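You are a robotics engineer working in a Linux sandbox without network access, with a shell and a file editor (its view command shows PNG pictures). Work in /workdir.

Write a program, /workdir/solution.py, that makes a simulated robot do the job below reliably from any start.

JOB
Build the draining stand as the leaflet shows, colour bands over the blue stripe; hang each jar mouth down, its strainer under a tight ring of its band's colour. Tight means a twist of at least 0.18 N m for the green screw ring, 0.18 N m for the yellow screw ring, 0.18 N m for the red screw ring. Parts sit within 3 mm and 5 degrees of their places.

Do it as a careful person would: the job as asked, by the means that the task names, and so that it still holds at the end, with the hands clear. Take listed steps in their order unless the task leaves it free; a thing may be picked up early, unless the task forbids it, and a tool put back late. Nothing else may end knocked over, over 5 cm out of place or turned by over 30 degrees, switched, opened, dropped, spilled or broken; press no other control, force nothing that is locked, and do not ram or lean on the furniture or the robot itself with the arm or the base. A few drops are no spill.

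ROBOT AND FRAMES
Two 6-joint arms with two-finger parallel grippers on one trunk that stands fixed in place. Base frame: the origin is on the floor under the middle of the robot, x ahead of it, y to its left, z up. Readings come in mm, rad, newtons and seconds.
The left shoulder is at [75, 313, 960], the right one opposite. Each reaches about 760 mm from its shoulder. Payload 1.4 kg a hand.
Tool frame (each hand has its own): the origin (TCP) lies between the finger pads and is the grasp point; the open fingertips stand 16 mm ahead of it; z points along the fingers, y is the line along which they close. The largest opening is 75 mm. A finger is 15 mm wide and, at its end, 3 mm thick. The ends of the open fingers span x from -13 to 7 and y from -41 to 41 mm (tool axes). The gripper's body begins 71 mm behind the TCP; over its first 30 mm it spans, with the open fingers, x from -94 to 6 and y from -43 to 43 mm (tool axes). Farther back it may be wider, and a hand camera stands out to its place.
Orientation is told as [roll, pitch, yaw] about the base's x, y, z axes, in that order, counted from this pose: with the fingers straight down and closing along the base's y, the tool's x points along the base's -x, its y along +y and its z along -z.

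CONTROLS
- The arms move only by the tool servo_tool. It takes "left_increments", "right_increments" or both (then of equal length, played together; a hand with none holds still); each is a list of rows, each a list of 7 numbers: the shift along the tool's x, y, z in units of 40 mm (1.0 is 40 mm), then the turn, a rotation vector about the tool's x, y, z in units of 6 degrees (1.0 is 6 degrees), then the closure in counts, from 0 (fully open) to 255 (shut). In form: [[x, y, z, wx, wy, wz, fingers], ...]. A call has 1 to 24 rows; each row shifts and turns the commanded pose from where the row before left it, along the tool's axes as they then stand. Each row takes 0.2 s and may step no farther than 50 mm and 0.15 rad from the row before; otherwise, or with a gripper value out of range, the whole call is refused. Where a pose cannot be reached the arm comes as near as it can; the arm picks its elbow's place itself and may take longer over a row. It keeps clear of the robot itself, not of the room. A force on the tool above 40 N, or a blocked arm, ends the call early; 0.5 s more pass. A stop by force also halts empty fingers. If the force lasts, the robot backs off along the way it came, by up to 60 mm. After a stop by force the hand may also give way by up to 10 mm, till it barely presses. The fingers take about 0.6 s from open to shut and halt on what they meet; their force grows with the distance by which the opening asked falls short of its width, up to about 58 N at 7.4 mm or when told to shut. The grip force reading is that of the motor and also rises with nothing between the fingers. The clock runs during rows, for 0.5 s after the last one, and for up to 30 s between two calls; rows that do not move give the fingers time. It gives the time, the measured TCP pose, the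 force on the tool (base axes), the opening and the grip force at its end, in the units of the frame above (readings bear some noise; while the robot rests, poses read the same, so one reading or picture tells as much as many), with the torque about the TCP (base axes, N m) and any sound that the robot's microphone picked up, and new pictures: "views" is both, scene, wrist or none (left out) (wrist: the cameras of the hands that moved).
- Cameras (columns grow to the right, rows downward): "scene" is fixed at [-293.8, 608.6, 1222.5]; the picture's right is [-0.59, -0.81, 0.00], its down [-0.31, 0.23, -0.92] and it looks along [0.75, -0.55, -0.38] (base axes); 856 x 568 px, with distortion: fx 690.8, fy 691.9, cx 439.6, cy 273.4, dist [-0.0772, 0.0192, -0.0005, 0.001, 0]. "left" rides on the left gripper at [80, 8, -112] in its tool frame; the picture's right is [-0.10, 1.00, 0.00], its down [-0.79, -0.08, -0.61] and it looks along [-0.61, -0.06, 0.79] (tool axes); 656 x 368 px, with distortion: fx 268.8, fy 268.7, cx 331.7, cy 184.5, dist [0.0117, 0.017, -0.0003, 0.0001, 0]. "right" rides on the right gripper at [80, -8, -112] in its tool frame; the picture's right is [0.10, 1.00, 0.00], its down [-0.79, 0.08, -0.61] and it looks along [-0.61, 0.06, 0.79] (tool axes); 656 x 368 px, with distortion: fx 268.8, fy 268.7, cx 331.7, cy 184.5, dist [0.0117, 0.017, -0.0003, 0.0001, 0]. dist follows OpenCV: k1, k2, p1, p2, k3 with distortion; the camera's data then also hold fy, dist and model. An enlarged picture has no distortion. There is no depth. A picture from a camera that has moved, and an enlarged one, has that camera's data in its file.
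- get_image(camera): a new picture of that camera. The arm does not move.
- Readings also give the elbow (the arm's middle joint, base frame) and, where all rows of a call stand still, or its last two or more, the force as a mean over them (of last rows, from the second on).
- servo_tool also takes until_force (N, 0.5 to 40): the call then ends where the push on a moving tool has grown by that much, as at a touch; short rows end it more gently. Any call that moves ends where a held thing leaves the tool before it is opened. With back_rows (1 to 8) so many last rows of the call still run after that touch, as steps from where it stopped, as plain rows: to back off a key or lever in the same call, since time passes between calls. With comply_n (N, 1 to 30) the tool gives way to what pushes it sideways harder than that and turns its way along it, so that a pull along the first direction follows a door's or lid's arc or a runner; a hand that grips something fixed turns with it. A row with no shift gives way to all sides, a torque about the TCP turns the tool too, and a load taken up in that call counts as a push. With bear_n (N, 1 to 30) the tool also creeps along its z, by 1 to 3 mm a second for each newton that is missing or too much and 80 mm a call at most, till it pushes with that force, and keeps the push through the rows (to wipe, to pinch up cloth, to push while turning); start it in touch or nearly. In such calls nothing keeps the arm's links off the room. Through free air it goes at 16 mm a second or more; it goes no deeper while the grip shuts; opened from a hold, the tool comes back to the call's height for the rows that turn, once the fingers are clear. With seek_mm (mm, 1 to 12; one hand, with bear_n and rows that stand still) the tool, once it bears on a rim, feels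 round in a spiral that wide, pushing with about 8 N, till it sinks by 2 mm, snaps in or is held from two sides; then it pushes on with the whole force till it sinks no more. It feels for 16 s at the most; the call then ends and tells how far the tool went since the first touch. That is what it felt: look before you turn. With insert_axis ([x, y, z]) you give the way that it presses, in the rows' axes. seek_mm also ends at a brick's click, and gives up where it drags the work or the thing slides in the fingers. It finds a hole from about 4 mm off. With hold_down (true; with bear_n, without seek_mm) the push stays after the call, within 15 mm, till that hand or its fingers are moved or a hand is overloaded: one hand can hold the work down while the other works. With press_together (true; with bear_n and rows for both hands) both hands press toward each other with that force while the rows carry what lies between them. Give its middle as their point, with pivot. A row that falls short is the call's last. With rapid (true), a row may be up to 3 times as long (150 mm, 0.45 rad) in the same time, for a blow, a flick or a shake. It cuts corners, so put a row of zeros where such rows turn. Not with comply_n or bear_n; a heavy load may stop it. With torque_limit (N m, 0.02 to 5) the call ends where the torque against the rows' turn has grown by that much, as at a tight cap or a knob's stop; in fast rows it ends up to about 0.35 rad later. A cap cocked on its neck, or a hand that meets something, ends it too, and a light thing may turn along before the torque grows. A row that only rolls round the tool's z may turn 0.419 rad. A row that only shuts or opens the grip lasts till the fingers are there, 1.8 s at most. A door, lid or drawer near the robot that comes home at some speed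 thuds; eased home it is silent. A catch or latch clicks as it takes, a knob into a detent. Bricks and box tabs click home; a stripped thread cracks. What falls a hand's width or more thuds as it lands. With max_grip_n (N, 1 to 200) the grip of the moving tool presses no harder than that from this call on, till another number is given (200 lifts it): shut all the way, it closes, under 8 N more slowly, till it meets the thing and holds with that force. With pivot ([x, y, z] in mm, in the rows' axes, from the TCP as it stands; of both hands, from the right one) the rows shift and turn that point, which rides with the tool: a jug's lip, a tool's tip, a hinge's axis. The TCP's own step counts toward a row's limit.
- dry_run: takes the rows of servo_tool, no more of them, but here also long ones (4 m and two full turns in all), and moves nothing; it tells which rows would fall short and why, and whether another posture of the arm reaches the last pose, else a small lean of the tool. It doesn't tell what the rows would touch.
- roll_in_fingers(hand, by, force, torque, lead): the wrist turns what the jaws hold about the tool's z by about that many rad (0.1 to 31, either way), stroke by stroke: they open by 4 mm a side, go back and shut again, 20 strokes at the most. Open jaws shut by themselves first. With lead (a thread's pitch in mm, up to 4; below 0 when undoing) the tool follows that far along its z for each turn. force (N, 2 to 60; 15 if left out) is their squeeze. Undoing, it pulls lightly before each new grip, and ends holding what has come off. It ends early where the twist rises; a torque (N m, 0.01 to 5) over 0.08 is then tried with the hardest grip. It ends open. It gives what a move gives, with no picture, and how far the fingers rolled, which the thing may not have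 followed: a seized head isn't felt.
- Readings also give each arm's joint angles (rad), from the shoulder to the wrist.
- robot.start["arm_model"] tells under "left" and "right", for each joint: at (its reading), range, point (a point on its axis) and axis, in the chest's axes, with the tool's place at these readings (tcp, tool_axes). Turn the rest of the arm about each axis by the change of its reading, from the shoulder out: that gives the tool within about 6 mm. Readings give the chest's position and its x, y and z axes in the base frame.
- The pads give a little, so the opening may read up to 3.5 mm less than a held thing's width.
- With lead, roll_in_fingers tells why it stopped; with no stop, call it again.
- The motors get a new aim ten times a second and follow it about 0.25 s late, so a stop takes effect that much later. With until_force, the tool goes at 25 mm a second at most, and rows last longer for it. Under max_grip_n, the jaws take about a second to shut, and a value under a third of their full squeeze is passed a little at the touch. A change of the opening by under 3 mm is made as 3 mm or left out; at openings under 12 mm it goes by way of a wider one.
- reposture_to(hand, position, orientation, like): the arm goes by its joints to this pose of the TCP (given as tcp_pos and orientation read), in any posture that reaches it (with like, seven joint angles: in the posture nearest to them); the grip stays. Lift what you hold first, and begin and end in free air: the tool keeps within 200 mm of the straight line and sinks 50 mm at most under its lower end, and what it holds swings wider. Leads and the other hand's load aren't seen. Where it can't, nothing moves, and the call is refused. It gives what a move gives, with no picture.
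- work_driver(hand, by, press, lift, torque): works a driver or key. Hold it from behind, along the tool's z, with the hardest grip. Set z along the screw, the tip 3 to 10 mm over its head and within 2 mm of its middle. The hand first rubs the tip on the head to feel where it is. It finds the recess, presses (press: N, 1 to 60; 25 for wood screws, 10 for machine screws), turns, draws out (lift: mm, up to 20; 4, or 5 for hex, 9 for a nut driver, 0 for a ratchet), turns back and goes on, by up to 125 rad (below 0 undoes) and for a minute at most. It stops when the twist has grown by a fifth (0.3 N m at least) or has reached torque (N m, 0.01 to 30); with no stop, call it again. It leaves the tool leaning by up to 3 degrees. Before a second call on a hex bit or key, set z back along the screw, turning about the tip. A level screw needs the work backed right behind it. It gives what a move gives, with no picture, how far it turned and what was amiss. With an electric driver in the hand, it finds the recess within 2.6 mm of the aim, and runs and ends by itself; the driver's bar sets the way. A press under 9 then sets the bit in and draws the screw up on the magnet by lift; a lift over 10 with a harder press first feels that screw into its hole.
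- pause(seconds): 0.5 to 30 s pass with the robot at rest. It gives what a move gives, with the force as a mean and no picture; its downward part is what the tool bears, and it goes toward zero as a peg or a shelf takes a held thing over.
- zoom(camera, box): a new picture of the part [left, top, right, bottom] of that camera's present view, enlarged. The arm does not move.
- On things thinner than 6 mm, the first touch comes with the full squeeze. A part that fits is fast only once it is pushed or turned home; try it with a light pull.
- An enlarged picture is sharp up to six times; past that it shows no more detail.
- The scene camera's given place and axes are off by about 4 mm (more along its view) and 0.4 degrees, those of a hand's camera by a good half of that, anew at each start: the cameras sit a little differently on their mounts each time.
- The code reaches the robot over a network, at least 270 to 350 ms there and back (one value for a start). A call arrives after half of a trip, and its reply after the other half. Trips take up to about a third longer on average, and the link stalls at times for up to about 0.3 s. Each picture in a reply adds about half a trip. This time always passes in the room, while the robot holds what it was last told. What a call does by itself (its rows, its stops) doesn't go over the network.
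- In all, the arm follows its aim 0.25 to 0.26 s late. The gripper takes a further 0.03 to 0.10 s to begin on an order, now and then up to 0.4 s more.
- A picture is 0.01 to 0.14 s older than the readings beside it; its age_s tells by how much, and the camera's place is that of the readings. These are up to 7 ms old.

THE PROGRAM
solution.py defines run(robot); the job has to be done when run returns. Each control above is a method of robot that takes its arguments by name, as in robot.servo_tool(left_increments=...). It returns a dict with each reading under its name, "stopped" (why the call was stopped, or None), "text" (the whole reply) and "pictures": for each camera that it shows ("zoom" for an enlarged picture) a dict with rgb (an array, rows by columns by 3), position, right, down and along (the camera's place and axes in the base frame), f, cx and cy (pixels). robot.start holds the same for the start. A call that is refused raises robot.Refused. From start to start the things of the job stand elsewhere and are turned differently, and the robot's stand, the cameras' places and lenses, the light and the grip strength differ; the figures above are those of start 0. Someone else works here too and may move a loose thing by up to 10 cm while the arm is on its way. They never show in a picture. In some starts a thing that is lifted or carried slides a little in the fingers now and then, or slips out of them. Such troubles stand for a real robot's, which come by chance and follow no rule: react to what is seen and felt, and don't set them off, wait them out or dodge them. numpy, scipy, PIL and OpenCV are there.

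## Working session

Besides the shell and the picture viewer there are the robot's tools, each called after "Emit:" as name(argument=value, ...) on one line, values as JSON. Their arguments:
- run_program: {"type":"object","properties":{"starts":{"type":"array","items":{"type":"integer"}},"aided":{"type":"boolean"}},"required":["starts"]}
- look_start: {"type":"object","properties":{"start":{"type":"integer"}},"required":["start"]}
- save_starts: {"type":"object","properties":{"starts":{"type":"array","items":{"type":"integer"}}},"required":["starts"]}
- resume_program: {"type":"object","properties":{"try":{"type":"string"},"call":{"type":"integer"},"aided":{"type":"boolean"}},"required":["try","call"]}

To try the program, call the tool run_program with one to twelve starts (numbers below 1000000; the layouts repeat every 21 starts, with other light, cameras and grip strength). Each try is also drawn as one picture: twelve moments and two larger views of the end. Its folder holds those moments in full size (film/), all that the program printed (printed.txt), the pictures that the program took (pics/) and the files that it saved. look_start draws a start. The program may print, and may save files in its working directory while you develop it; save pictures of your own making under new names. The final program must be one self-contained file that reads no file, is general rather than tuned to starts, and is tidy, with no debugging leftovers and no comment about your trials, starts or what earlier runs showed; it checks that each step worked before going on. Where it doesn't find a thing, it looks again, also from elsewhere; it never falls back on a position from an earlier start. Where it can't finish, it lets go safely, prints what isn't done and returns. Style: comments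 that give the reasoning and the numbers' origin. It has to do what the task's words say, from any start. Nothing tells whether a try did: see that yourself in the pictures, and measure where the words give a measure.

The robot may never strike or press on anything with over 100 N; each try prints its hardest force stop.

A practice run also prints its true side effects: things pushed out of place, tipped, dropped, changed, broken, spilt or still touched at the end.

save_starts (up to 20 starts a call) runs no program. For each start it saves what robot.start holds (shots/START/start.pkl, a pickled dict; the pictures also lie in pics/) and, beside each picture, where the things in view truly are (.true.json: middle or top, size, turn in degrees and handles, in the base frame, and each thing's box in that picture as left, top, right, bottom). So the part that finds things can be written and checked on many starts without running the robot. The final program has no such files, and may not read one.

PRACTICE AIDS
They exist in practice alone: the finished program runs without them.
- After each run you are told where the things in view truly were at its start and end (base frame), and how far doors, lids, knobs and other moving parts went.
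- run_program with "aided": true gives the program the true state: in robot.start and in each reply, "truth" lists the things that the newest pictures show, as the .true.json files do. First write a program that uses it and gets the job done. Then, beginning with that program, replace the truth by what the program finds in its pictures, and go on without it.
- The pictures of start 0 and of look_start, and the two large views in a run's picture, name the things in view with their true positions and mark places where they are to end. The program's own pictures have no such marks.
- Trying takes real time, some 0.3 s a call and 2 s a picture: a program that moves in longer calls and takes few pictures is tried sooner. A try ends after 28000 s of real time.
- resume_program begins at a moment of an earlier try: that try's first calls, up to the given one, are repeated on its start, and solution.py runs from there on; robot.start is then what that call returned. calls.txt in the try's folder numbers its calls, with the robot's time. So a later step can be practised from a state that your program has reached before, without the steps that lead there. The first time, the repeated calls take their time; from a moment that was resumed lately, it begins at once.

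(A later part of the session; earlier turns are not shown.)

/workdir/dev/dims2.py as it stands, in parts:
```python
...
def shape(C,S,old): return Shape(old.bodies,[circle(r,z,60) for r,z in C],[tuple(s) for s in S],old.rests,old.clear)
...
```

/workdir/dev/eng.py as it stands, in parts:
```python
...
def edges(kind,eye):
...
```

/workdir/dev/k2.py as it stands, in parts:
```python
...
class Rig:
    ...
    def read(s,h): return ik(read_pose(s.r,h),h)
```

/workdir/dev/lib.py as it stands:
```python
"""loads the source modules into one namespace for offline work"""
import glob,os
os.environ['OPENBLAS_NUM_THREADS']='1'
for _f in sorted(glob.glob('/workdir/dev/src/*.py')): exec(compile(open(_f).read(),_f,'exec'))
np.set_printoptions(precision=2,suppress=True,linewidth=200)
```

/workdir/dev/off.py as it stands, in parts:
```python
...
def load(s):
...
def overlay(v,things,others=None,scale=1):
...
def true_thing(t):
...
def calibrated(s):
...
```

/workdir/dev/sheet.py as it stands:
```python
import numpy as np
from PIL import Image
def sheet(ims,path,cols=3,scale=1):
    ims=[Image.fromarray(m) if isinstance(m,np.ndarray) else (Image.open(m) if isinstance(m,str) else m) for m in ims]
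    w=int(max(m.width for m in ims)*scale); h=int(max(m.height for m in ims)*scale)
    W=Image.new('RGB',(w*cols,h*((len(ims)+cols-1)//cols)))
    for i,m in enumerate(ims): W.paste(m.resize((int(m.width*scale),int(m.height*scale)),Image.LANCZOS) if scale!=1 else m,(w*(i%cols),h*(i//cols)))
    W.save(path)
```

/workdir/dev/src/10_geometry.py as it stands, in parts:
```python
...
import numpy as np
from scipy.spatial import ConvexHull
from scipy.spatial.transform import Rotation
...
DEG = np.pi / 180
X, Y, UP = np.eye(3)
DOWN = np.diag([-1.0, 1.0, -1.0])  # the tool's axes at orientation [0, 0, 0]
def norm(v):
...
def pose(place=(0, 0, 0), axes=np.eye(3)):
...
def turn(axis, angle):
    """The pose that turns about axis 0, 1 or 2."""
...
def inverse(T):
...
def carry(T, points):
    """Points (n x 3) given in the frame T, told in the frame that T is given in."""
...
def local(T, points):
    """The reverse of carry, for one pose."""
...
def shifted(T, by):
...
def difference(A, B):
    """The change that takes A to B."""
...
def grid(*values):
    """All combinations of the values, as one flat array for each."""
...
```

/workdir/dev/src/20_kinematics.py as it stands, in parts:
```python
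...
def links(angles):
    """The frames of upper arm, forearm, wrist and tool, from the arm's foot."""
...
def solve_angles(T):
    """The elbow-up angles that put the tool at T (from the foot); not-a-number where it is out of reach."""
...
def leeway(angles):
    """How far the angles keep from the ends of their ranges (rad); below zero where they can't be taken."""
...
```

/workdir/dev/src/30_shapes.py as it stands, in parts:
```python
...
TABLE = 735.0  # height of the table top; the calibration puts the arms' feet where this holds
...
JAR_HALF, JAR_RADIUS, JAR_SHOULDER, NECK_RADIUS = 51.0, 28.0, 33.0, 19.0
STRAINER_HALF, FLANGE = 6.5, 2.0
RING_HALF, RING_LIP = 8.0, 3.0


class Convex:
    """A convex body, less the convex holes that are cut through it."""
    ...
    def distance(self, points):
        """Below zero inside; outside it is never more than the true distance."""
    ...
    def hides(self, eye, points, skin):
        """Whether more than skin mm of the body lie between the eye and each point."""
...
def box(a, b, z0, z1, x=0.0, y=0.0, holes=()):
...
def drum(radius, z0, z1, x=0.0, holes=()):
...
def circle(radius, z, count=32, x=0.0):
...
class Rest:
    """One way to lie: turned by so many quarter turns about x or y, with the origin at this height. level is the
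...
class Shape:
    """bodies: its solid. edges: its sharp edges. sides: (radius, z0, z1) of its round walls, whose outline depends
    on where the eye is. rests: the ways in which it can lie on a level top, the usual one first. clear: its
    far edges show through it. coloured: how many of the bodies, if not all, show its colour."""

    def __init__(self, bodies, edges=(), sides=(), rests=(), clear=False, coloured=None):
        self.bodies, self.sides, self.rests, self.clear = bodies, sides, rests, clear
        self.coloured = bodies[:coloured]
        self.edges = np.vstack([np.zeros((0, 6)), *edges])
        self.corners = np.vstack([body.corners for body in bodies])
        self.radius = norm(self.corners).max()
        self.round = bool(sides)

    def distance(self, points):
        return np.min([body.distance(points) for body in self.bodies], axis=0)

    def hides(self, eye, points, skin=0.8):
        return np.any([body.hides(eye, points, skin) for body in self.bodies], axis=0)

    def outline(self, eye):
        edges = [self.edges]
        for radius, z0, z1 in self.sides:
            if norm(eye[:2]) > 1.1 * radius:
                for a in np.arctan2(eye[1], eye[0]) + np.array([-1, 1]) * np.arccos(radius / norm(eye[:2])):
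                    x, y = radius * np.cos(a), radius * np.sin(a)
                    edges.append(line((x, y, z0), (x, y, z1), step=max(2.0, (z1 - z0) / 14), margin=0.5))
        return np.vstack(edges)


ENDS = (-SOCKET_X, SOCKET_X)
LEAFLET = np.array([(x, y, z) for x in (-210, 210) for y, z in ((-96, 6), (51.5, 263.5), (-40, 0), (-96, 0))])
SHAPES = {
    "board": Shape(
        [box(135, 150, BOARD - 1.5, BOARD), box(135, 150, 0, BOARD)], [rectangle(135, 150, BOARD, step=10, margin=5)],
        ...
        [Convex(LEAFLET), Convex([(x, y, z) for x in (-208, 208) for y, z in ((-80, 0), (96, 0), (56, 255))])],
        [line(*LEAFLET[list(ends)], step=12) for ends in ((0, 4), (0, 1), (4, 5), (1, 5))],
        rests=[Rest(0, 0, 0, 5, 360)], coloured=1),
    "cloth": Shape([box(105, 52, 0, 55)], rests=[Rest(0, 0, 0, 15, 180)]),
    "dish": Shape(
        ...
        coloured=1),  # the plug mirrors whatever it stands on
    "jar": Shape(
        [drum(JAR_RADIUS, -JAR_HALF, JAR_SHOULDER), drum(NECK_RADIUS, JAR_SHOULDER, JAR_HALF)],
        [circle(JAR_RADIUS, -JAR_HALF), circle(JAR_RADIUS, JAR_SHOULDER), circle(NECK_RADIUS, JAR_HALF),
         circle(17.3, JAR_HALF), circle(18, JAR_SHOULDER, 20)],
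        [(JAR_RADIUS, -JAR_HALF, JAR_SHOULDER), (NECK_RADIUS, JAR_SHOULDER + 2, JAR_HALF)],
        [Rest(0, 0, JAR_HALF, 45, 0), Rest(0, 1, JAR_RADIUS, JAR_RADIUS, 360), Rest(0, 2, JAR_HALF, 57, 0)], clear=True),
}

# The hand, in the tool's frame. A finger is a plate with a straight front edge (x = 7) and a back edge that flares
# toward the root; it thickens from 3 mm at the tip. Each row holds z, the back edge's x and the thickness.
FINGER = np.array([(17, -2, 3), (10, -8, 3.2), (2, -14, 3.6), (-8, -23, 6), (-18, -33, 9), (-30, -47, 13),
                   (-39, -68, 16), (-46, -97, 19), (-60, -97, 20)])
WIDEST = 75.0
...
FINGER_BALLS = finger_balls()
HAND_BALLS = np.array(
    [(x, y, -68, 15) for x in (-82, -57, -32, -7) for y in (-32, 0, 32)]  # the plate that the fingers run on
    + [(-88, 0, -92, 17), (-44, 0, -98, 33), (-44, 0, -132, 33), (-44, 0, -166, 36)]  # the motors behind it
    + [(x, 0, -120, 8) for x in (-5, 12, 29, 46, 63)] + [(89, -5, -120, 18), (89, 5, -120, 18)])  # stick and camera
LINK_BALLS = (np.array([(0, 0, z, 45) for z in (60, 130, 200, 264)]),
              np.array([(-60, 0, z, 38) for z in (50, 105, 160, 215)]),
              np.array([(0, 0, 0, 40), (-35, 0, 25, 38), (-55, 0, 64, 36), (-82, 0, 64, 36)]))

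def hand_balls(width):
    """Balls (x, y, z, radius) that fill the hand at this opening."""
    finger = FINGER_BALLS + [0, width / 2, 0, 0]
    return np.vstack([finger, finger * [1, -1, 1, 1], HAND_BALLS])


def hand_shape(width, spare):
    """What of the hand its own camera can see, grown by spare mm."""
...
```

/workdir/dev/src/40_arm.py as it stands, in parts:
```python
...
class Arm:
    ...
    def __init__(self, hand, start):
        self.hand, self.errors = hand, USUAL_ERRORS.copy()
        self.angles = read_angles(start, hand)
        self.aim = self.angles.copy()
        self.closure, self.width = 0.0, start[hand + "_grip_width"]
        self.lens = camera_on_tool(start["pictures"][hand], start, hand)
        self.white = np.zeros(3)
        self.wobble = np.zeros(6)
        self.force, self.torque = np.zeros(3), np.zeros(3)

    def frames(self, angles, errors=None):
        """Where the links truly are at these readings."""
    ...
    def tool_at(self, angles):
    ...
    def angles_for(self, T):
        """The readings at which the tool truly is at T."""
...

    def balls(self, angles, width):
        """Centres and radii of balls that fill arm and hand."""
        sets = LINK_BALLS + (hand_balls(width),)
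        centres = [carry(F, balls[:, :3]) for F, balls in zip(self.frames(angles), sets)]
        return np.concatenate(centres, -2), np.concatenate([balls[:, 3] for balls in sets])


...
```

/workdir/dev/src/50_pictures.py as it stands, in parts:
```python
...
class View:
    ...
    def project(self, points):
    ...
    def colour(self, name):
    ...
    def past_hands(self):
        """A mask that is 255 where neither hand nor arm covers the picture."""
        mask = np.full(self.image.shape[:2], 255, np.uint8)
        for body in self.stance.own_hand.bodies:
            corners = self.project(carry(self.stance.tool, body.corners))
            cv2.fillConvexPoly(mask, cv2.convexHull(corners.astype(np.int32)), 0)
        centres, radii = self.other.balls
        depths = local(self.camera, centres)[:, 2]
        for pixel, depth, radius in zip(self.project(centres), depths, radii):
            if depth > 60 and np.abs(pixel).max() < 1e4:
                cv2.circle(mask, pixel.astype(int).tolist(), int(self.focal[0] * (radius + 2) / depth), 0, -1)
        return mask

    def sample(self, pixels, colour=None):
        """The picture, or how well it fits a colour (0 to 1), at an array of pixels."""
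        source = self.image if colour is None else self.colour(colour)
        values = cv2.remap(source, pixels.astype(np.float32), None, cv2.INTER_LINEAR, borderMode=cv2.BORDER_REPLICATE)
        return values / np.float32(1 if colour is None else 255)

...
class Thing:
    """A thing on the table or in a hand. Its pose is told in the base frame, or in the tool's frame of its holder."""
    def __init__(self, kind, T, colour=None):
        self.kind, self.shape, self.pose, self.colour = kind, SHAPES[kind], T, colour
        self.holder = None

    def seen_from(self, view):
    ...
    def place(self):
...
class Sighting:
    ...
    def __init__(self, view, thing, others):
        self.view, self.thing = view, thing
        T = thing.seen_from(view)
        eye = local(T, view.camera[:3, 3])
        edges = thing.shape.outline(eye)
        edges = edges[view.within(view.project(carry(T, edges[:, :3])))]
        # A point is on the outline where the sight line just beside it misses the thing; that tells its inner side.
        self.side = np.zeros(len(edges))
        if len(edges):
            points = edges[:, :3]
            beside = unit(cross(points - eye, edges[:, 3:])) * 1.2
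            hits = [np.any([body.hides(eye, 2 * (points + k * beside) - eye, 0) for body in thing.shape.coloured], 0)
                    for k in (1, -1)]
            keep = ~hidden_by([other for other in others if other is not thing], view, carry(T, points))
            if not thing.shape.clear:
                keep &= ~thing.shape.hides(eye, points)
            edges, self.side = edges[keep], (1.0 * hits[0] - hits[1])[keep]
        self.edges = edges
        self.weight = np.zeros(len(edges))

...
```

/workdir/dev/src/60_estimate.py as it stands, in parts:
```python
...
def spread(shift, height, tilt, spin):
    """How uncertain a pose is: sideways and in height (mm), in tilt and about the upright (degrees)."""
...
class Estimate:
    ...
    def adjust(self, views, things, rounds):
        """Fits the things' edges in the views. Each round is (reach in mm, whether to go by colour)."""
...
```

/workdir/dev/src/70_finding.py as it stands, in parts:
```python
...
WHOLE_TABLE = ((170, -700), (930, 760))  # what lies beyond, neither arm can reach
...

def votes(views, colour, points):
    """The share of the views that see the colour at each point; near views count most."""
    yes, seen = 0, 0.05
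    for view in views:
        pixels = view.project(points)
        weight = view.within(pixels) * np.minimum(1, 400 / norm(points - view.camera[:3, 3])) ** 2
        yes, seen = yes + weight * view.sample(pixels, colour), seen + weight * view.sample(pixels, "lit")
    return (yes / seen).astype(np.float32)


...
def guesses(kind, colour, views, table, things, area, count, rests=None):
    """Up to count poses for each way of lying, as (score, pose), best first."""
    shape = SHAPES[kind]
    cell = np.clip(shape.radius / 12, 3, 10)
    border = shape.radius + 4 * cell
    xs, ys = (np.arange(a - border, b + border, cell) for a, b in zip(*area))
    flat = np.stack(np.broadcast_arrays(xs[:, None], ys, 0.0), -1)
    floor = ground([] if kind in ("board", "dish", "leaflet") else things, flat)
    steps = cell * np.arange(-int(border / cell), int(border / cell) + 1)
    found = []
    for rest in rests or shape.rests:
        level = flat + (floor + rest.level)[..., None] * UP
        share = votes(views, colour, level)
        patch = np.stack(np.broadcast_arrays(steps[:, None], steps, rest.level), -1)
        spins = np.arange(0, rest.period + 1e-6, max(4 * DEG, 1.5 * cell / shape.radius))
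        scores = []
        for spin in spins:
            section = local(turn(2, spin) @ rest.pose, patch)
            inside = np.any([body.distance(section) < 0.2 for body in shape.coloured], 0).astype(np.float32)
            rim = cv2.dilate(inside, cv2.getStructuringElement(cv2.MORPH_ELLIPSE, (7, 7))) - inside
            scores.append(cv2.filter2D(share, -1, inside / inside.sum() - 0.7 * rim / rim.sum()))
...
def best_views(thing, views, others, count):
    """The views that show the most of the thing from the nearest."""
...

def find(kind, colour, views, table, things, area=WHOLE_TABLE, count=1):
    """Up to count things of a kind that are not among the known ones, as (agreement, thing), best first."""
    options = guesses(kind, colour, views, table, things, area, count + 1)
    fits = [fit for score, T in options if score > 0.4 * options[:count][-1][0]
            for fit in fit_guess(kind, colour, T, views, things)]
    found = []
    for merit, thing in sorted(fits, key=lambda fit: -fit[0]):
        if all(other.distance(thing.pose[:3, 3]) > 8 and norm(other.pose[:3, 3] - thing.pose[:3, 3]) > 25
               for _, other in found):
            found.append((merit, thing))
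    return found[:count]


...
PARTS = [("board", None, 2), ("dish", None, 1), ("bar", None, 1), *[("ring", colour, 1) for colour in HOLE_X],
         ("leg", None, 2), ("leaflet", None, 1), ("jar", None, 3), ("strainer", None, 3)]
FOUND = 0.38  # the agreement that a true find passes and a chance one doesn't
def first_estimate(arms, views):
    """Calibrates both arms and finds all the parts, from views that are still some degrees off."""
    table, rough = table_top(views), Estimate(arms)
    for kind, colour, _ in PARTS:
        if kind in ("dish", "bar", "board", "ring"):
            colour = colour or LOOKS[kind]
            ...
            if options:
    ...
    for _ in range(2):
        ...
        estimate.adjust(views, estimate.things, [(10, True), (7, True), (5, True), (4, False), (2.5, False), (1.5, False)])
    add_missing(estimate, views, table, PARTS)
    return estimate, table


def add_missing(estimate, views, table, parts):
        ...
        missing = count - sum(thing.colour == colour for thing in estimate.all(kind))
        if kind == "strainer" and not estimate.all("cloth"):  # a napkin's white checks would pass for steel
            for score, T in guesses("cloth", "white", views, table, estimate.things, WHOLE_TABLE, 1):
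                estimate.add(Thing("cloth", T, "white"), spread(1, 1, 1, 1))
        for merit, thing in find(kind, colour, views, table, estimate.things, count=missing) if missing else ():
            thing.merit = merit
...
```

View /workdir/view/a.png

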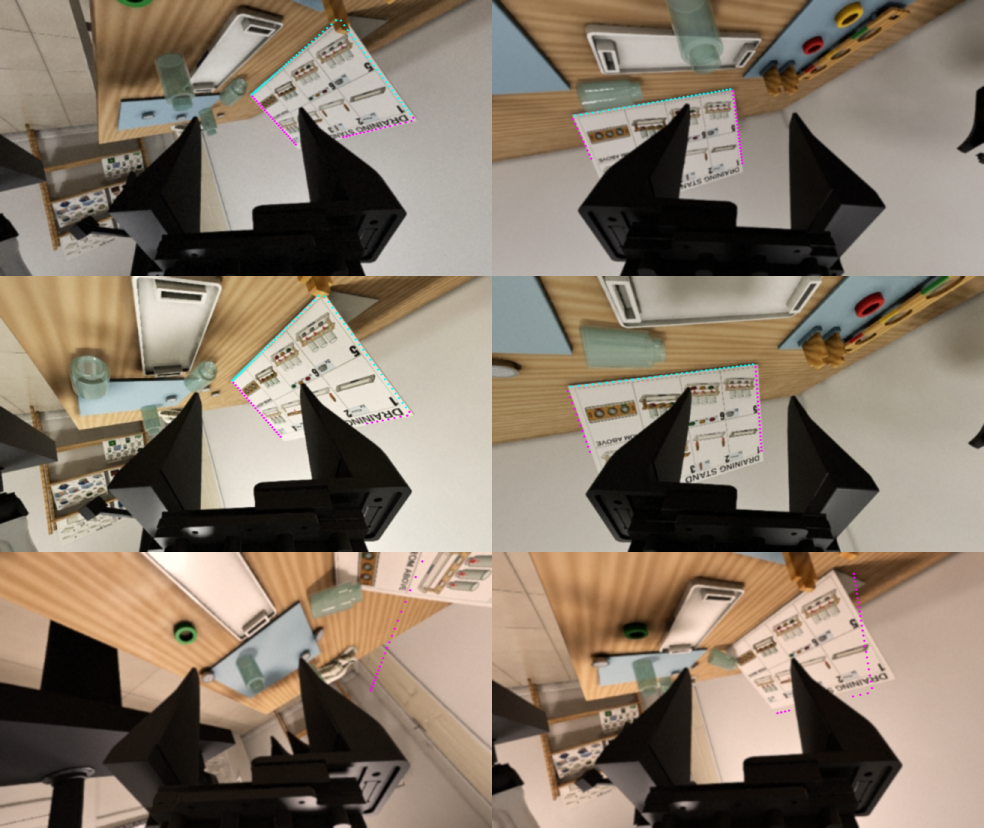

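```bash
cd /workdir/dev; python3 - <<'EOF'
p='src/30_shapes.py'; s=open(p).read()
s=s.replace("for y, z in ((-96, 6), (51.5, 263.5), (-40, 0), (-96, 0))])","for y, z in ((-96, 6), (51.5, 263.5), (-40, 6))])")
s=s.replace("for ends in ((0, 4), (0, 1), (4, 5), (1, 5))],\n        rests=[Rest(0, 0, 0, 5, 360)], coloured=1),","for ends in ((0, 3), (0, 1), (3, 4), (1, 4))],\n        rests=[Rest(2, -1.5, 0, 6.5, 90)], coloured=1),  # it faces the robot")
s=s.replace('''    "cloth": Shape(''','''    "holder": Shape([box(11, 30.5, 0, 12)]),
    "cloth": Shape(''')
open(p,'w').write(s)
p='src/50_pictures.py'; s=open(p).read()
s=s.replace('''        for body in self.stance.own_hand.bodies:
            corners = self.project(carry(self.stance.tool, body.corners))
            cv2.fillConvexPoly(mask, cv2.convexHull(corners.astype(np.int32)), 0)
''','''        for body in self.stance.own_hand.bodies:
            self.blank(mask, carry(self.stance.tool, body.corners))
''')
s=s.replace('''    def sample(self, pixels, colour=None):
        """The picture, or how well it fits a colour (0 to 1), at an array of pixels."""
        source = self.image if colour is None else self.colour(colour)
''','''    def blank(self, mask, corners):
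        if local(self.camera, corners)[:, 2].min() > -60:
            pixels = np.clip(self.project(corners), -1e4, 1e4)
            cv2.fillConvexPoly(mask, cv2.convexHull(pixels.astype(np.int32)), 0)

    def sample(self, pixels, colour=None, screens=()):
        """The picture, or how well it fits a colour (0 to 1), at an array of pixels. Where one of the screens shows,
        nothing fits."""
        source = self.image if colour is None else self.colour(colour)
        for screen in screens:
            source = source.copy()
            self.blank(source, carry(screen.pose, screen.shape.corners))
''')
open(p,'w').write(s)
p='src/70_finding.py'; s=open(p).read()
s=s.replace("def votes(views, colour, points):","def votes(views, colour, points, screens=()):")
s=s.replace("view.sample(pixels, colour), seen","view.sample(pixels, colour, screens), seen")
s=s.replace('''    found = []
    for rest in rests or shape.rests:''','''    pale = ("white", "steel")  # pale things pass for one another, so those that are known are left out
    screens = [other for other in things if colour in pale and other.colour == "white" and other.holder is None]
    found = []
    for rest in rests or shape.rests:''')
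s=s.replace("share = votes(views, colour, level)","share = votes(views, colour, level, screens)")
s=s.replace('''("leg", None, 2), ("leaflet", None, 1), ("jar", None, 3), ("strainer", None, 3)]''','''("leg", None, 2), ("leaflet", None, 1), ("cloth", None, 1), ("jar", None, 3), ("strainer", None, 3)]''')
s=s.replace('''        if kind == "strainer" and not estimate.all("cloth"):  # a napkin's white checks would pass for steel
            for score, T in guesses("cloth", "white", views, table, estimate.things, WHOLE_TABLE, 1):
                estimate.add(Thing("cloth", T, "white"), spread(1, 1, 1, 1))
        for merit''','''        for merit''')
s=s.replace('''    options = guesses(kind, colour, views, table, things, area, count + 1)
    fits =''','''    options = guesses(kind, colour, views, table, things, area, count + 1)
    if kind == "cloth":  # it has no edges to fit
        return [(1.0, Thing(kind, T, colour)) for _, T in options[:1]]
    fits =''')
s=s.replace('''    add_missing(estimate, views, table, PARTS)
    return estimate, table''','''    add_missing(estimate, views, table, PARTS)
    estimate.adjust(views, estimate.things, [(3, False), (2, False), (1.5, False)])
    return estimate, table''')
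open(p,'w').write(s)
EOF
(python3 t_first.py 0 1 2 3 4 5 > o1.txt 2>&1 &) ; python3 t_first.py 6 7 8 9 10 11 > o2.txt 2>&1; sleep 15; cat o1.txt o2.txt
```

```text
0 43s g 6 0.3  boar 97[3 1],82 dish 74 bar 83 ring 84,83,95 leg 72,67 leaf 83 clot 100[25 7] jar 54[4 0],39[3 0],36[4 0T90] stra 89,83[3 0],72[5 0]
1 40s g 5 0.3  boar 84,61 dish 83 bar 86 ring 84,84,95 leg 68,67 leaf 83 clot 100[89 80] jar 55[6 1],50,48[8 0] stra 83,83,75
2 40s g 6 -0.5  boar 84,63 dish 79 bar 84 ring 78,79,93 leg 60,52 leaf 88 clot 100[23 6] jar 51,45,40[9 6] stra 71[3 0],68,52[6 3T26]
3 41s g 5 -0.2  boar 96[3 0],73 dish 65 bar 81 ring 84,82,92 leg 63,63 leaf 76 clot 100[135 54] jar 64,49[5 0],29[20 25T65] stra 85,82[4 0],38[881 0]
4 40s g 2 -0.2  boar 88,51 dish 80 bar 60 ring 78,64[1 3],84 leg 54,46 leaf 80 clot 100[23 6] jar 71,61,52 stra 80,77,70
5 41s g 2 0.3  boar 88[3 0],59 dish 84 bar 90 ring 96,89,98 leg 71,66 leaf 86[3 0] clot 100[28 7] jar 64[4 0],37[7 0T90],35[4 0T90] stra 77[5 0],77[4 0],73[3 0]
6 43s g 6 0.0  boar 91[3 0],78 dish 64 bar 72 ring 89,79,89 leg 49,46[3 8] leaf 78[3 0] clot 100[24 7] jar 63[3 0],57[3 0],38[6 0T90] stra 75[5 0],67[3 0],38[8 32T32]
7 42s g 2 -0.3  boar 94,66 dish 80 bar 67 ring 94,90,96 leg 65,64 leaf 82 clot 100[24 6] jar 71,58,41[5 6T90] stra 85,77,37[771 0]
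8 40s g 1 0.0  boar 85[4 0],67 dish 66 bar 86 ring 92,93,99 leg 75,69 leaf 84 clot 100[27 7] jar 53[10 1],53[3 0],46 stra 87[3 0],84[4 0],84
9 39s g 2 -0.1  boar 92,51 dish 76 bar 47 ring 85,60,87 leg 45,44 leaf 85 clot 100[28 7] jar 60,52,29[8 0T90] stra 81,75,69
10 40s g 5 -0.5  boar 95,68 dish 69 bar 84 ring 93,82,92 leg 61,56 leaf 85 clot 100[25 6] jar 49,44,36[7 1] stra 89,82,77[3 0]
11 40s g 5 0.1  boar 88[6 0],50[4 0] dish 67[4 1] bar 50[20 0] ring 86[4 1],87[5 1],91[5 1] leg 62,50 leaf 56[4 1] clot 100[27 7] jar 49[7 0],48[5 0],42[4 0] stra 82[5 0],76[5 0],47[949 165]
```

```bash
cd /workdir/dev; cat > a.py <<'EOF'
from off import *
import lib
lib.FOUND=.2
ims=[]
for s in (11,7,3):
    arms,views,tr=load(s); est,table=first_estimate(arms,views)
    print(s,[(t['kind'][:3],t['centre'],t['tilt']) for t in tr if t['kind'] in('strainer','bar','napkin')])
    print([(t.kind[:3],t.pose[:3,3].round()) for t in est.things if t.kind in('strainer','bar','cloth')])
    L=[est.all('bar')[0]] if s==11 else []
    for t in tr:
        if t['kind']=='strainer' and min(norm(x.pose[:3,3]-t['centre']) for x in est.all('strainer'))>20: L.append(true_thing(t))
    for th in L:
        for v in best_views(th,views,[],2):
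            im=overlay(v,[th],[],2); c=(v.project(th.pose[:3,3][None])[0]*2).astype(int); im=np.pad(im,((200,200),(200,200),(0,0)))
            ims.append(im[c[1]+80:c[1]+320,c[0]+80:c[0]+320])
ims+= [ims[0]*0]*(-len(ims)%4)
cv2.imwrite('/workdir/view/a.png',np.vstack([np.hstack(ims[i:i+4]) for i in range(0,len(ims),4)])[...,::-1])
EOF
python3 a.py
```

```text
Traceback (most recent call last):
  File "/workdir/dev/a.py", line 7, in <module>
    print(s,[(t['kind'][:3],t['centre'],t['tilt']) for t in tr if t['kind'] in('strainer','bar','napkin')])
                                        ~^^^^^^^^
KeyError: 'tilt'
```

```bash
cd /workdir/dev; sed -i "s/t\['tilt'\]) for/t.get('tilt')) for/" a.py; python3 a.py
```

```text
11 [('bar', [455.0, 466.0, 765.0], 0), ('str', [406.0, -442.0, 748.0], 29), ('str', [465.0, -216.0, 751.0], 0), ('str', [320.0, -256.0, 751.0], 0), ('nap', [631.0, -544.0, 757.0], None)]
[('bar', array([463., 477., 749.])), ('clo', array([ 631., -559.,  735.])), ('str', array([ 324., -261.,  752.])), ('str', array([ 470., -221.,  752.])), ('str', array([505., 732., 733.]))]
7 [('bar', [460.0, 505.0, 765.0], 0), ('str', [310.0, -226.0, 751.0], 0), ('str', [368.0, -4.0, 741.0], 0), ('str', [408.0, -399.0, 748.0], 29), ('nap', [631.0, -493.0, 757.0], None)]
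[('bar', array([460., 506., 765.])), ('clo', array([ 631., -499.,  735.])), ('str', array([ 314., -226.,  752.])), ('str', array([371.,  -3., 742.])), ('str', array([478., 761., 741.]))]
3 [('bar', [458.0, 458.0, 765.0], 0), ('str', [313.0, -134.0, 751.0], 0), ('str', [557.0, -333.0, 751.0], 0), ('str', [620.0, -284.0, 747.0], 25), ('nap', [631.0, -544.0, 757.0], None)]
[('bar', array([460., 463., 765.])), ('clo', array([ 711., -649.,  735.])), ('str', array([ 316., -132.,  752.])), ('str', array([ 563., -333.,  752.])), ('str', array([535., 723., 741.]))]
```

View /workdir/view/a.png

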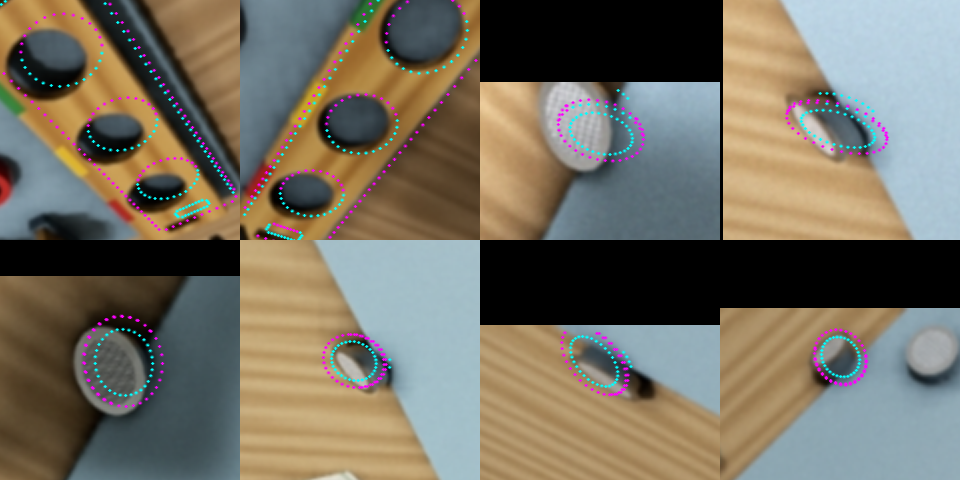

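```bash
cd /workdir/dev; python3 - <<'EOF'
p='src/30_shapes.py'; s=open(p).read()
s=s.replace('''RING_HALF, RING_LIP = 8.0, 3.0
''','''RING_HALF, RING_LIP = 8.0, 3.0
MESH_TOP = JAR_HALF + FLANGE  # heights over a jar's middle: of its strainer's top, and of its tight ring's middle
RING_HOME = MESH_TOP + RING_LIP - RING_HALF
''')
s=s.replace('''    on where the eye is. rests: the ways in which it can lie on a level top, the usual one first. clear: its
    far edges show through it. coloured: how many of the bodies, if not all, show its colour."""

    def __init__(self, bodies, edges=(), sides=(), rests=(), clear=False, coloured=None):
        self.bodies, self.sides, self.rests, self.clear = bodies, sides, rests, clear
        self.coloured = bodies[:coloured]
''','''    on where the eye is. rests: the ways in which it can lie on a level top, the usual one first. coloured, opaque:
    how many of the bodies, if not all, show its colour, and hide its own far edges."""

    def __init__(self, bodies, edges=(), sides=(), rests=(), coloured=None, opaque=None):
        self.bodies, self.sides, self.rests = bodies, sides, rests
        self.coloured, self.opaque = bodies[:coloured], bodies[:opaque]
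''')
s=s.replace('''    def outline(self, eye):''','''    def filling(self):
        """Points some 12 mm apart that stand for the solid when it is carried."""
        low, high = self.corners.min(0), self.corners.max(0)
        points = np.c_[tuple(grid(*[np.linspace(a, b, 2 + int((b - a) / 14)) for a, b in zip(low, high)]))]
        return np.vstack([self.corners[::2], points[np.abs(self.distance(points) + 1) < 3]])

    def outline(self, eye):''')
s=s.replace('''    "jar": Shape(
        [drum(JAR_RADIUS, -JAR_HALF, JAR_SHOULDER), drum(NECK_RADIUS, JAR_SHOULDER, JAR_HALF)],
        [circle(JAR_RADIUS, -JAR_HALF), circle(JAR_RADIUS, JAR_SHOULDER), circle(NECK_RADIUS, JAR_HALF),
         circle(17.3, JAR_HALF), circle(18, JAR_SHOULDER, 20)],
        [(JAR_RADIUS, -JAR_HALF, JAR_SHOULDER), (NECK_RADIUS, JAR_SHOULDER + 2, JAR_HALF)],
        [Rest(0, 0, JAR_HALF, 45, 0), Rest(0, 1, JAR_RADIUS, JAR_RADIUS, 360), Rest(0, 2, JAR_HALF, 57, 0)], clear=True),
''','''    "jar": Shape(
        [JAR_BODY, JAR_NECK],
        JAR_RIMS + [circle(NECK_RADIUS, JAR_HALF), circle(17.3, JAR_HALF), circle(18, JAR_SHOULDER, 20)],
        [JAR_WALL, (NECK_RADIUS, JAR_SHOULDER + 2, JAR_HALF)],
        [STANDING, LYING, Rest(0, 2, JAR_HALF, 57, 0)], opaque=0),
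    "capped jar": Shape(
        [drum(23, RING_HOME - 8, RING_HOME + 5.5), drum(21.8, RING_HOME + 5, RING_HOME + 8), JAR_BODY, JAR_NECK],
        JAR_RIMS + [circle(r, RING_HOME + z) for r, z in ((14.5, RING_HALF), (21.8, RING_HALF), (23, -RING_HALF))],
        [JAR_WALL, (23, RING_HOME - 8, RING_HOME + 5)],
        [STANDING, LYING, Rest(0, 2, RING_HOME + RING_HALF, 57, 0)], coloured=2, opaque=2),
''')
s=s.replace('''SHAPES = {
''','''JAR_BODY, JAR_NECK = drum(JAR_RADIUS, -JAR_HALF, JAR_SHOULDER), drum(NECK_RADIUS, JAR_SHOULDER, JAR_HALF)
JAR_RIMS, JAR_WALL = [circle(JAR_RADIUS, -JAR_HALF), circle(JAR_RADIUS, JAR_SHOULDER)], (JAR_RADIUS, -JAR_HALF, JAR_SHOULDER)
STANDING, LYING = Rest(0, 0, JAR_HALF, 45, 0), Rest(0, 1, JAR_RADIUS, JAR_RADIUS, 360)
SHAPES = {
    "trunk": Shape([box(215, 450, 0, 895, -85), drum(60, 0, 2000)]),  # the robot's own platform and mast
''')
s=s.replace('''LINK_BALLS = (np.array([(0, 0, z, 45) for z in (60, 130, 200, 264)]),''','''LINK_BALLS = (np.array([(0, 0, z, 45) for z in (-5, 60, 130, 200, 264)]),''')
s=s.replace('''

def hand_balls(width):
    """Balls (x, y, z, radius) that fill the hand at this opening."""
    finger = FINGER_BALLS + [0, width / 2, 0, 0]
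    return np.vstack([finger, finger * [1, -1, 1, 1], HAND_BALLS])
''','''

def hand_balls(tools, widths):
    """Centres and radii of balls that fill the hand, for tool poses with their openings."""
    balls = np.vstack([FINGER_BALLS, FINGER_BALLS * [1, -1, 1, 1], HAND_BALLS])
    sides = np.repeat([0.5, -0.5, 0], [len(FINGER_BALLS), len(FINGER_BALLS), len(HAND_BALLS)])
    apart = np.asarray(widths)[..., None] * tools[..., :3, 1]
    return carry(tools, balls[:, :3]) + sides[:, None] * apart[..., None, :], balls[:, 3]
''')
open(p,'w').write(s)

p='src/40_arm.py'; s=open(p).read()
s=s.replace('''        """Centres and radii of balls that fill arm and hand."""
        sets = LINK_BALLS + (hand_balls(width),)
        centres = [carry(F, balls[:, :3]) for F, balls in zip(self.frames(angles), sets)]
        return np.concatenate(centres, -2), np.concatenate([balls[:, 3] for balls in sets])
''','''        """Centres and radii of balls that fill the arm, from the shoulder out, then its hand and what that holds."""
        *frames, tool = self.frames(angles)
        sets = [(carry(F, balls[:, :3]), balls[:, 3]) for F, balls in zip(frames, LINK_BALLS)] + [hand_balls(tool, width)]
        if loaded and self.held:
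            points = carry(self.held.pose, self.held.shape.filling())
            sets.append((carry(tool, points), np.ones(len(points))))
        return np.concatenate([centres for centres, _ in sets], -2), np.concatenate([radii for _, radii in sets])
''')
s=s.replace("    def balls(self, angles, width):","    def balls(self, angles, width, loaded=False):")
s=s.replace("        self.white = np.zeros(3)\n","        self.held, self.held_width = None, 0.0\n        self.white = np.zeros(3)\n")
open(p,'w').write(s)

p='src/50_pictures.py'; s=open(p).read()
s=s.replace('''        self.kind, self.shape, self.pose, self.colour = kind, SHAPES[kind], T, colour
        self.holder = None
''','''        self.kind, self.pose, self.colour = kind, T, colour
        self.holder = None

    @property
    def shape(self):
        return SHAPES[self.kind]
''')
s=s.replace('''            if not thing.shape.clear:
                keep &= ~thing.shape.hides(eye, points)
''','''            for body in thing.shape.opaque:
                keep &= ~body.hides(eye, points, 0.8)
''')
open(p,'w').write(s)

p='src/70_finding.py'; s=open(p).read()
s=s.replace("def find(kind, colour, views, table, things, area=WHOLE_TABLE, count=1):","def find(kind, colour, views, table, things, area=WHOLE_TABLE, count=1, rests=None):")
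s=s.replace("options = guesses(kind, colour, views, table, things, area, count + 1)","options = guesses(kind, colour, views, table, things, area, count + 1, rests)")
s=s.replace('''        for merit, thing in find(kind, colour, views, table, estimate.things, count=missing) if missing else ():''','''        rests = SHAPES[kind].rests[:None if SHAPES[kind].round else 1]  # legs and bar come in their holders
        for merit, thing in find(kind, colour, views, table, estimate.things, WHOLE_TABLE, missing, rests) if missing else ():''')
open(p,'w').write(s)
EOF
cat > src/80_planning.py <<'EOF'


# ----------------------------------------------------------------------------------------------------------------
# Planning: ways to hold a part, postures that reach it and paths that keep clear of everything.
# ----------------------------------------------------------------------------------------------------------------

TRUNK = Thing("trunk", np.eye(4))
FAR = 45.0  # gaps wider than this aren't worked out
ROOM = 28.0  # kept on the way: the arm cuts corners by up to 15 mm and hangs up to 10 mm low
PARKED = {"left": np.array([55, -25, 125, 65, 0, 0]) * DEG, "right": np.array([-55, -25, 125, 65, 0, 0]) * DEG}


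class Grips:
    """Ways to hold a part: the tool's pose in the part's frame, the width between the pads, the opening on the way
    in, and a cost for those that hold it less well."""

    def __init__(self, poses, widths, openings, costs):
        self.poses, self.widths, self.openings, self.costs = poses, widths, openings, costs

    def __getitem__(self, which):
        return Grips(self.poses[which], self.widths[which], self.openings[which], self.costs[which])


def pinches(kind, *places):
    """Each place is (point, the axis along which the fingers close, width, how far toward the tips the point lies,
    the fingers' room a side on the way in, cost). The hand may come from any side about the closing axis."""
    rows = []
    for point, axis, width, depth, room, cost in places:
        for flip, tilt in itertools.product((0,) if SHAPES[kind].round else (0, np.pi), np.arange(0, 360, 6) * DEG):
            closing = turn(2, flip + np.pi / 2 * (axis == 0))
            # The narrow end of a finger is centred on x = 2.
            T = pose(point, DOWN) @ closing @ turn(1, tilt) @ pose((-2, 0, -depth))
            rows.append((T, width, min(width + 2 * room, WIDEST), cost))
    grips = Grips(*map(np.array, zip(*rows)))
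    centres, radii = hand_balls(grips.poses, grips.openings)
    return grips[(SHAPES[kind].distance(centres) - radii).min(-1) > 2.5]


BODY_PINCHES = [((0, 0, z), 1, 2 * JAR_RADIUS, 2, 9.5, 0) for z in (15, -8, -30)]
GRIPS = {
    "leg": pinches("leg", ((0, 0, 16), 0, 10, 4, 10, 0), ((0, 0, -22), 0, 10, 6, 10, 0.3),
                   ((0, 0, 12), 1, 50, 13.5, 8, 0.8), ((0, 0, 12), 1, 50, 15.5, 8, 1.2)),
    # The bar is too wide for the hand, so it is taken by a web between two holes, or by the rail beside one.
    "bar": pinches("bar", *[((x, 0, 0), 0, 27, depth, 6, cost) for x in (-37, 37) for depth, cost in ((8, 0), (14.5, 1))],
                   *[((0, y, 0), 1, 13.5, depth, 7, cost) for y in (-30.5, 30.5) for depth, cost in ((8, 0.3), (14.5, 1))]),
    "ring": pinches("ring", ((0, 0, 0), 1, 46, 12, 8, 0), ((0, 0, 2), 1, 46, 12, 8, 0.2)),
    # Only the very tips hold a strainer's flange, so that they stay above the jar's rim until the plug is in.
    "strainer": pinches("strainer", ((0, 0, 5.5), 1, 38, 13, 8, 0), ((0, 0, -2), 1, 32, 12, 9, 1)),
    "jar": pinches("jar", *BODY_PINCHES, ((0, 0, 44), 1, 2 * NECK_RADIUS, 10, 8, 0.4)),
    "capped jar": pinches("capped jar", *BODY_PINCHES, ((0, 0, RING_HOME), 1, 46, 12, 8, 0.3)),
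}


def grip_in_use(arm):
    """The grip that the arm has now, as a set of one."""
    opening = min(arm.held_width + 12, WIDEST)
    return Grips(inverse(arm.held.pose)[None], np.array([arm.held_width]), np.array([opening]), np.zeros(1))


def twins(kind, T, step=10):
    """The poses in which a part looks just as it does at T."""
    spins = np.arange(0, 360, step if SHAPES[kind].round else 180 if kind == "leg" else 360)
    return T @ turn(2, spins * DEG)


def ball_gaps(a, b):
    """The least gap between two sets of balls."""
    (centres_a, radii_a), (centres_b, radii_b) = a, b
    squares = ((centres_a ** 2).sum(-1)[..., :, None] + (centres_b ** 2).sum(-1)[..., None, :]
               - 2 * centres_a @ np.swapaxes(centres_b, -1, -2))
    return (np.sqrt(np.abs(squares)) - radii_a[:, None] - radii_b).min((-1, -2))


def gaps(arm, angles, widths, things, loaded=False):
    """For each posture, the gaps to the table, to the arm's own upper part, to the trunk and to each thing."""
    centres, radii = arm.balls(angles, widths, loaded)
    upper, hand = len(LINK_BALLS[0]), sum(map(len, LINK_BALLS))
    radii = radii + 3 * (radii > 12)  # the bulky parts are known less well than the fingers
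    found = [(centres[..., 2] - radii).min(-1) - TABLE,
             ball_gaps((centres[:, :upper], radii[:upper]), (centres[:, hand::3], radii[hand::3]))]
    centres, radii = centres[:, upper - 1:], np.broadcast_to(radii[upper - 1:], centres[:, upper - 1:, 0].shape)
    for thing in [TRUNK] + [thing for thing in things if thing.holder is not arm]:
        points = local(thing.place(), centres)
        corners = thing.shape.corners
        near = np.maximum(points - corners.max(0), corners.min(0) - points).max(-1) < radii + FAR
        gap = np.full(near.shape, FAR)
        gap[near] = thing.shape.distance(points[near]) - radii[near]
        found.append(gap.min(-1))
    return np.minimum(np.stack(found, -1), FAR)


def merits(arm, poses, grips, things, rise):
    """How good each grip is on a part at each of the poses, for coming straight down from rise mm above it and going
    back up; minus infinity where the arm can't do that."""
    tools = poses[:, None] @ grips.poses
    merit = np.full(tools.shape[:2], -np.inf)
    at = np.nonzero(leeway(arm.angles_for(tools)) > 0)
    worth = 0.4 * -tools[at][:, 2, 2] - grips.costs[at[1]]
    for height in (0, rise, rise / 2, rise / 5):
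        angles = arm.angles_for(shifted(tools[at], height * UP))
        room = leeway(angles)
        gap = np.vstack([gaps(arm, np.nan_to_num(angles[i:i + 200]), grips.openings[at[1][i:i + 200]], things)
                         for i in range(0, max(len(angles), 1), 200)])
        worth += 0.3 * np.minimum(room / (15 * DEG), 1) - 0.5 * np.exp(-np.maximum(gap, 0) / 4).sum(-1)
        keep = (room > 0) & (gap.min(-1) > (8 if height == rise else 0.8))
        at, worth = (at[0][keep], at[1][keep]), worth[keep]
    merit[at] = worth
    return merit


def path_length(angles):
    """How far the hand travels over each step; a turn counts as the way of a point 300 mm from it."""
    tools = links(angles)[3]
    steps = difference(tools[:-1], tools[1:])
    return np.maximum(norm(steps[:, :3]), 300 * norm(steps[:, 3:]))


def plan_path(arm, goal, things, other, random):
    """Corners of a path in joint space from the arm's posture to the goal; None if there is none. Of all the straight
    pieces between some handy postures, only those on the shortest way so far are checked."""
    others_balls = other.balls(other.angles, other.width)

    def slack(angles):
        apart = ball_gaps(arm.balls(angles, arm.width, True), others_balls)
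        return np.minimum(gaps(arm, angles, arm.width, things, True).min(-1), apart)

    ends = np.array([arm.angles, goal])
    end_slack, end_tools = slack(ends), links(ends)[3]

    def clear(angles):
        away = norm(links(angles)[3][:, None, :3, 3] - end_tools[:, :3, 3])
        return slack(angles) > np.minimum(ROOM, (end_slack - 2 + 0.25 * away).min(-1))

    lifted = [solve_angles(shifted(end_tools, height * UP)) for height in (40, 90)]
    leaning = [ends + np.array([0, -2, 1, 0, 0, 0]) * k * DEG for k in (4, 9, 16)]
    mixed = ends[0] + random.uniform(-0.2, 1.2, (60, 6)) * (goal - ends[0]) + random.normal(0, 0.25, (60, 6))
    nodes = np.vstack([*lifted, *leaning, mixed - np.array([0, 0.3, 0, 0, 0, 0]), PARKED[arm.hand]])
    nodes = nodes[leeway(nodes) > 0]
    nodes = np.vstack([ends, nodes[clear(nodes)]])
    lengths = norm((nodes[:, None] - nodes) * [3, 3, 2.5, 1.5, 1.2, 0.8]) + 0.15
    checked = set()
    while len(checked) < 400:
        before = dijkstra(lengths, indices=1, return_predecessors=True)[1]
        if before[0] < 0:
            break
        way = [0]
        while way[-1] != 1:
            way.append(before[way[-1]])
        for a, b in zip(way, way[1:]):
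            if (a, b) not in checked:
                checked.add((a, b))
                if not clear(np.linspace(nodes[a], nodes[b], 3 + int(lengths[a, b] * 12))).all():
                    lengths[a, b] = lengths[b, a] = np.inf
                    break
        else:
            return nodes[way]
    return None
EOF
sed -i 's/^from scipy.spatial import ConvexHull/from scipy.sparse.csgraph import dijkstra\nfrom scipy.spatial import ConvexHull/' src/10_geometry.py
cat > a.py <<'EOF'
from off import *
t0=time.time()
print({k:len(g.poses) for k,g in GRIPS.items()},{k:len(SHAPES[k].filling()) for k in GRIPS},len(FINGER_BALLS))
arms,views,tr=calibrated(0); things=[true_thing(t) for t in tr if t['kind'] in SHAPES]
for th in things:
    if th.kind in GRIPS:
        o=''
        for h in HANDS:
            t0=time.time(); P=twins(th.kind,th.pose); m=merits(arms[h],P,GRIPS[th.kind],things,60); i,j=np.unravel_index(m.argmax(),m.shape); T=P[i]@GRIPS[th.kind].poses[j]
            o+=' | %s n %d best %.2f tilt %.0f w %.0f %.2fs'%(h,np.isfinite(m).sum(),m.max(),np.arccos(-T[2,2])/DEG,GRIPS[th.kind].widths[j],time.time()-t0)
        print(th.kind,th.pose[:3,3],o)
for h in HANDS: print(arms[h].tool_at(PARKED[h])[:3,3])
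a=arms['left']; a.angles=PARKED['left']; arms['right'].angles=PARKED['right']; t0=time.time()
print(plan_path(a,a.angles_for(pose([400,0,800],DOWN)),things,arms['right'],np.random.default_rng(0))/DEG,time.time()-t0)
EOF
python3 a.py
```

```text
{'leg': 428, 'bar': 16, 'ring': 120, 'strainer': 120, 'jar': 157, 'capped jar': 172} {'leg': 78, 'bar': 240, 'ring': 70, 'strainer': 76, 'jar': 156, 'capped jar': 212} 35
bar [513. 490. 765.]  | left n 2 best 0.19 tilt 0 w 27 0.01s | right n 0 best -inf tilt 0 w 27 0.00s
leg [599.  377.  785.5]  | left n 14 best 1.41 tilt 30 w 10 0.02s | right n 0 best -inf tilt 0 w 10 0.01s
leg [597.  317.  785.5]  | left n 18 best 1.43 tilt 24 w 10 0.02s | right n 0 best -inf tilt 0 w 10 0.01s
jar [425.  72. 786.]  | left n 723 best 1.45 tilt 0 w 56 0.46s | right n 384 best 1.42 tilt 24 w 56 0.27s
strainer [ 556.  -284.   751.5]  | left n 0 best -inf tilt 0 w 38 0.01s | right n 168 best 1.36 tilt 6 w 38 0.16s
jar [ 646. -256.  796.]  | left n 0 best -inf tilt 0 w 56 0.01s | right n 186 best 1.35 tilt 36 w 56 0.14s
strainer [ 780.  -371.   741.5]  | left n 0 best -inf tilt 0 w 38 0.01s | right n 0 best -inf tilt 0 w 38 0.02s
jar [644. -43. 762.]  | left n 1 best -0.21 tilt 56 w 56 0.09s | right n 7 best 0.26 tilt 31 w 38 0.13s
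strainer [ 430.  -221.   751.5]  | left n 22 best 1.19 tilt 48 w 38 0.05s | right n 309 best 1.38 tilt 0 w 38 0.23s
ring [341. 226. 743.]  | left n 609 best 1.19 tilt 0 w 46 0.38s | right n 66 best 0.99 tilt 36 w 46 0.07s
ring [409. 383. 753.]  | left n 597 best 1.16 tilt 0 w 46 0.38s | right n 0 best -inf tilt 0 w 46 0.01s
ring [499. 380. 753.]  | left n 399 best 1.16 tilt 0 w 46 0.30s | right n 0 best -inf tilt 0 w 46 0.01s
[162.19 450.64 972.76]
[ 155.4  -455.08  979.46]
[[ 55.   -25.   125.    65.     0.     0.  ]
 [-38.15  41.3   66.1   65.19  -0.83 -36.34]
 [-38.15  59.3   57.1   65.19  -0.83 -36.34]] 0.23288273811340332
```

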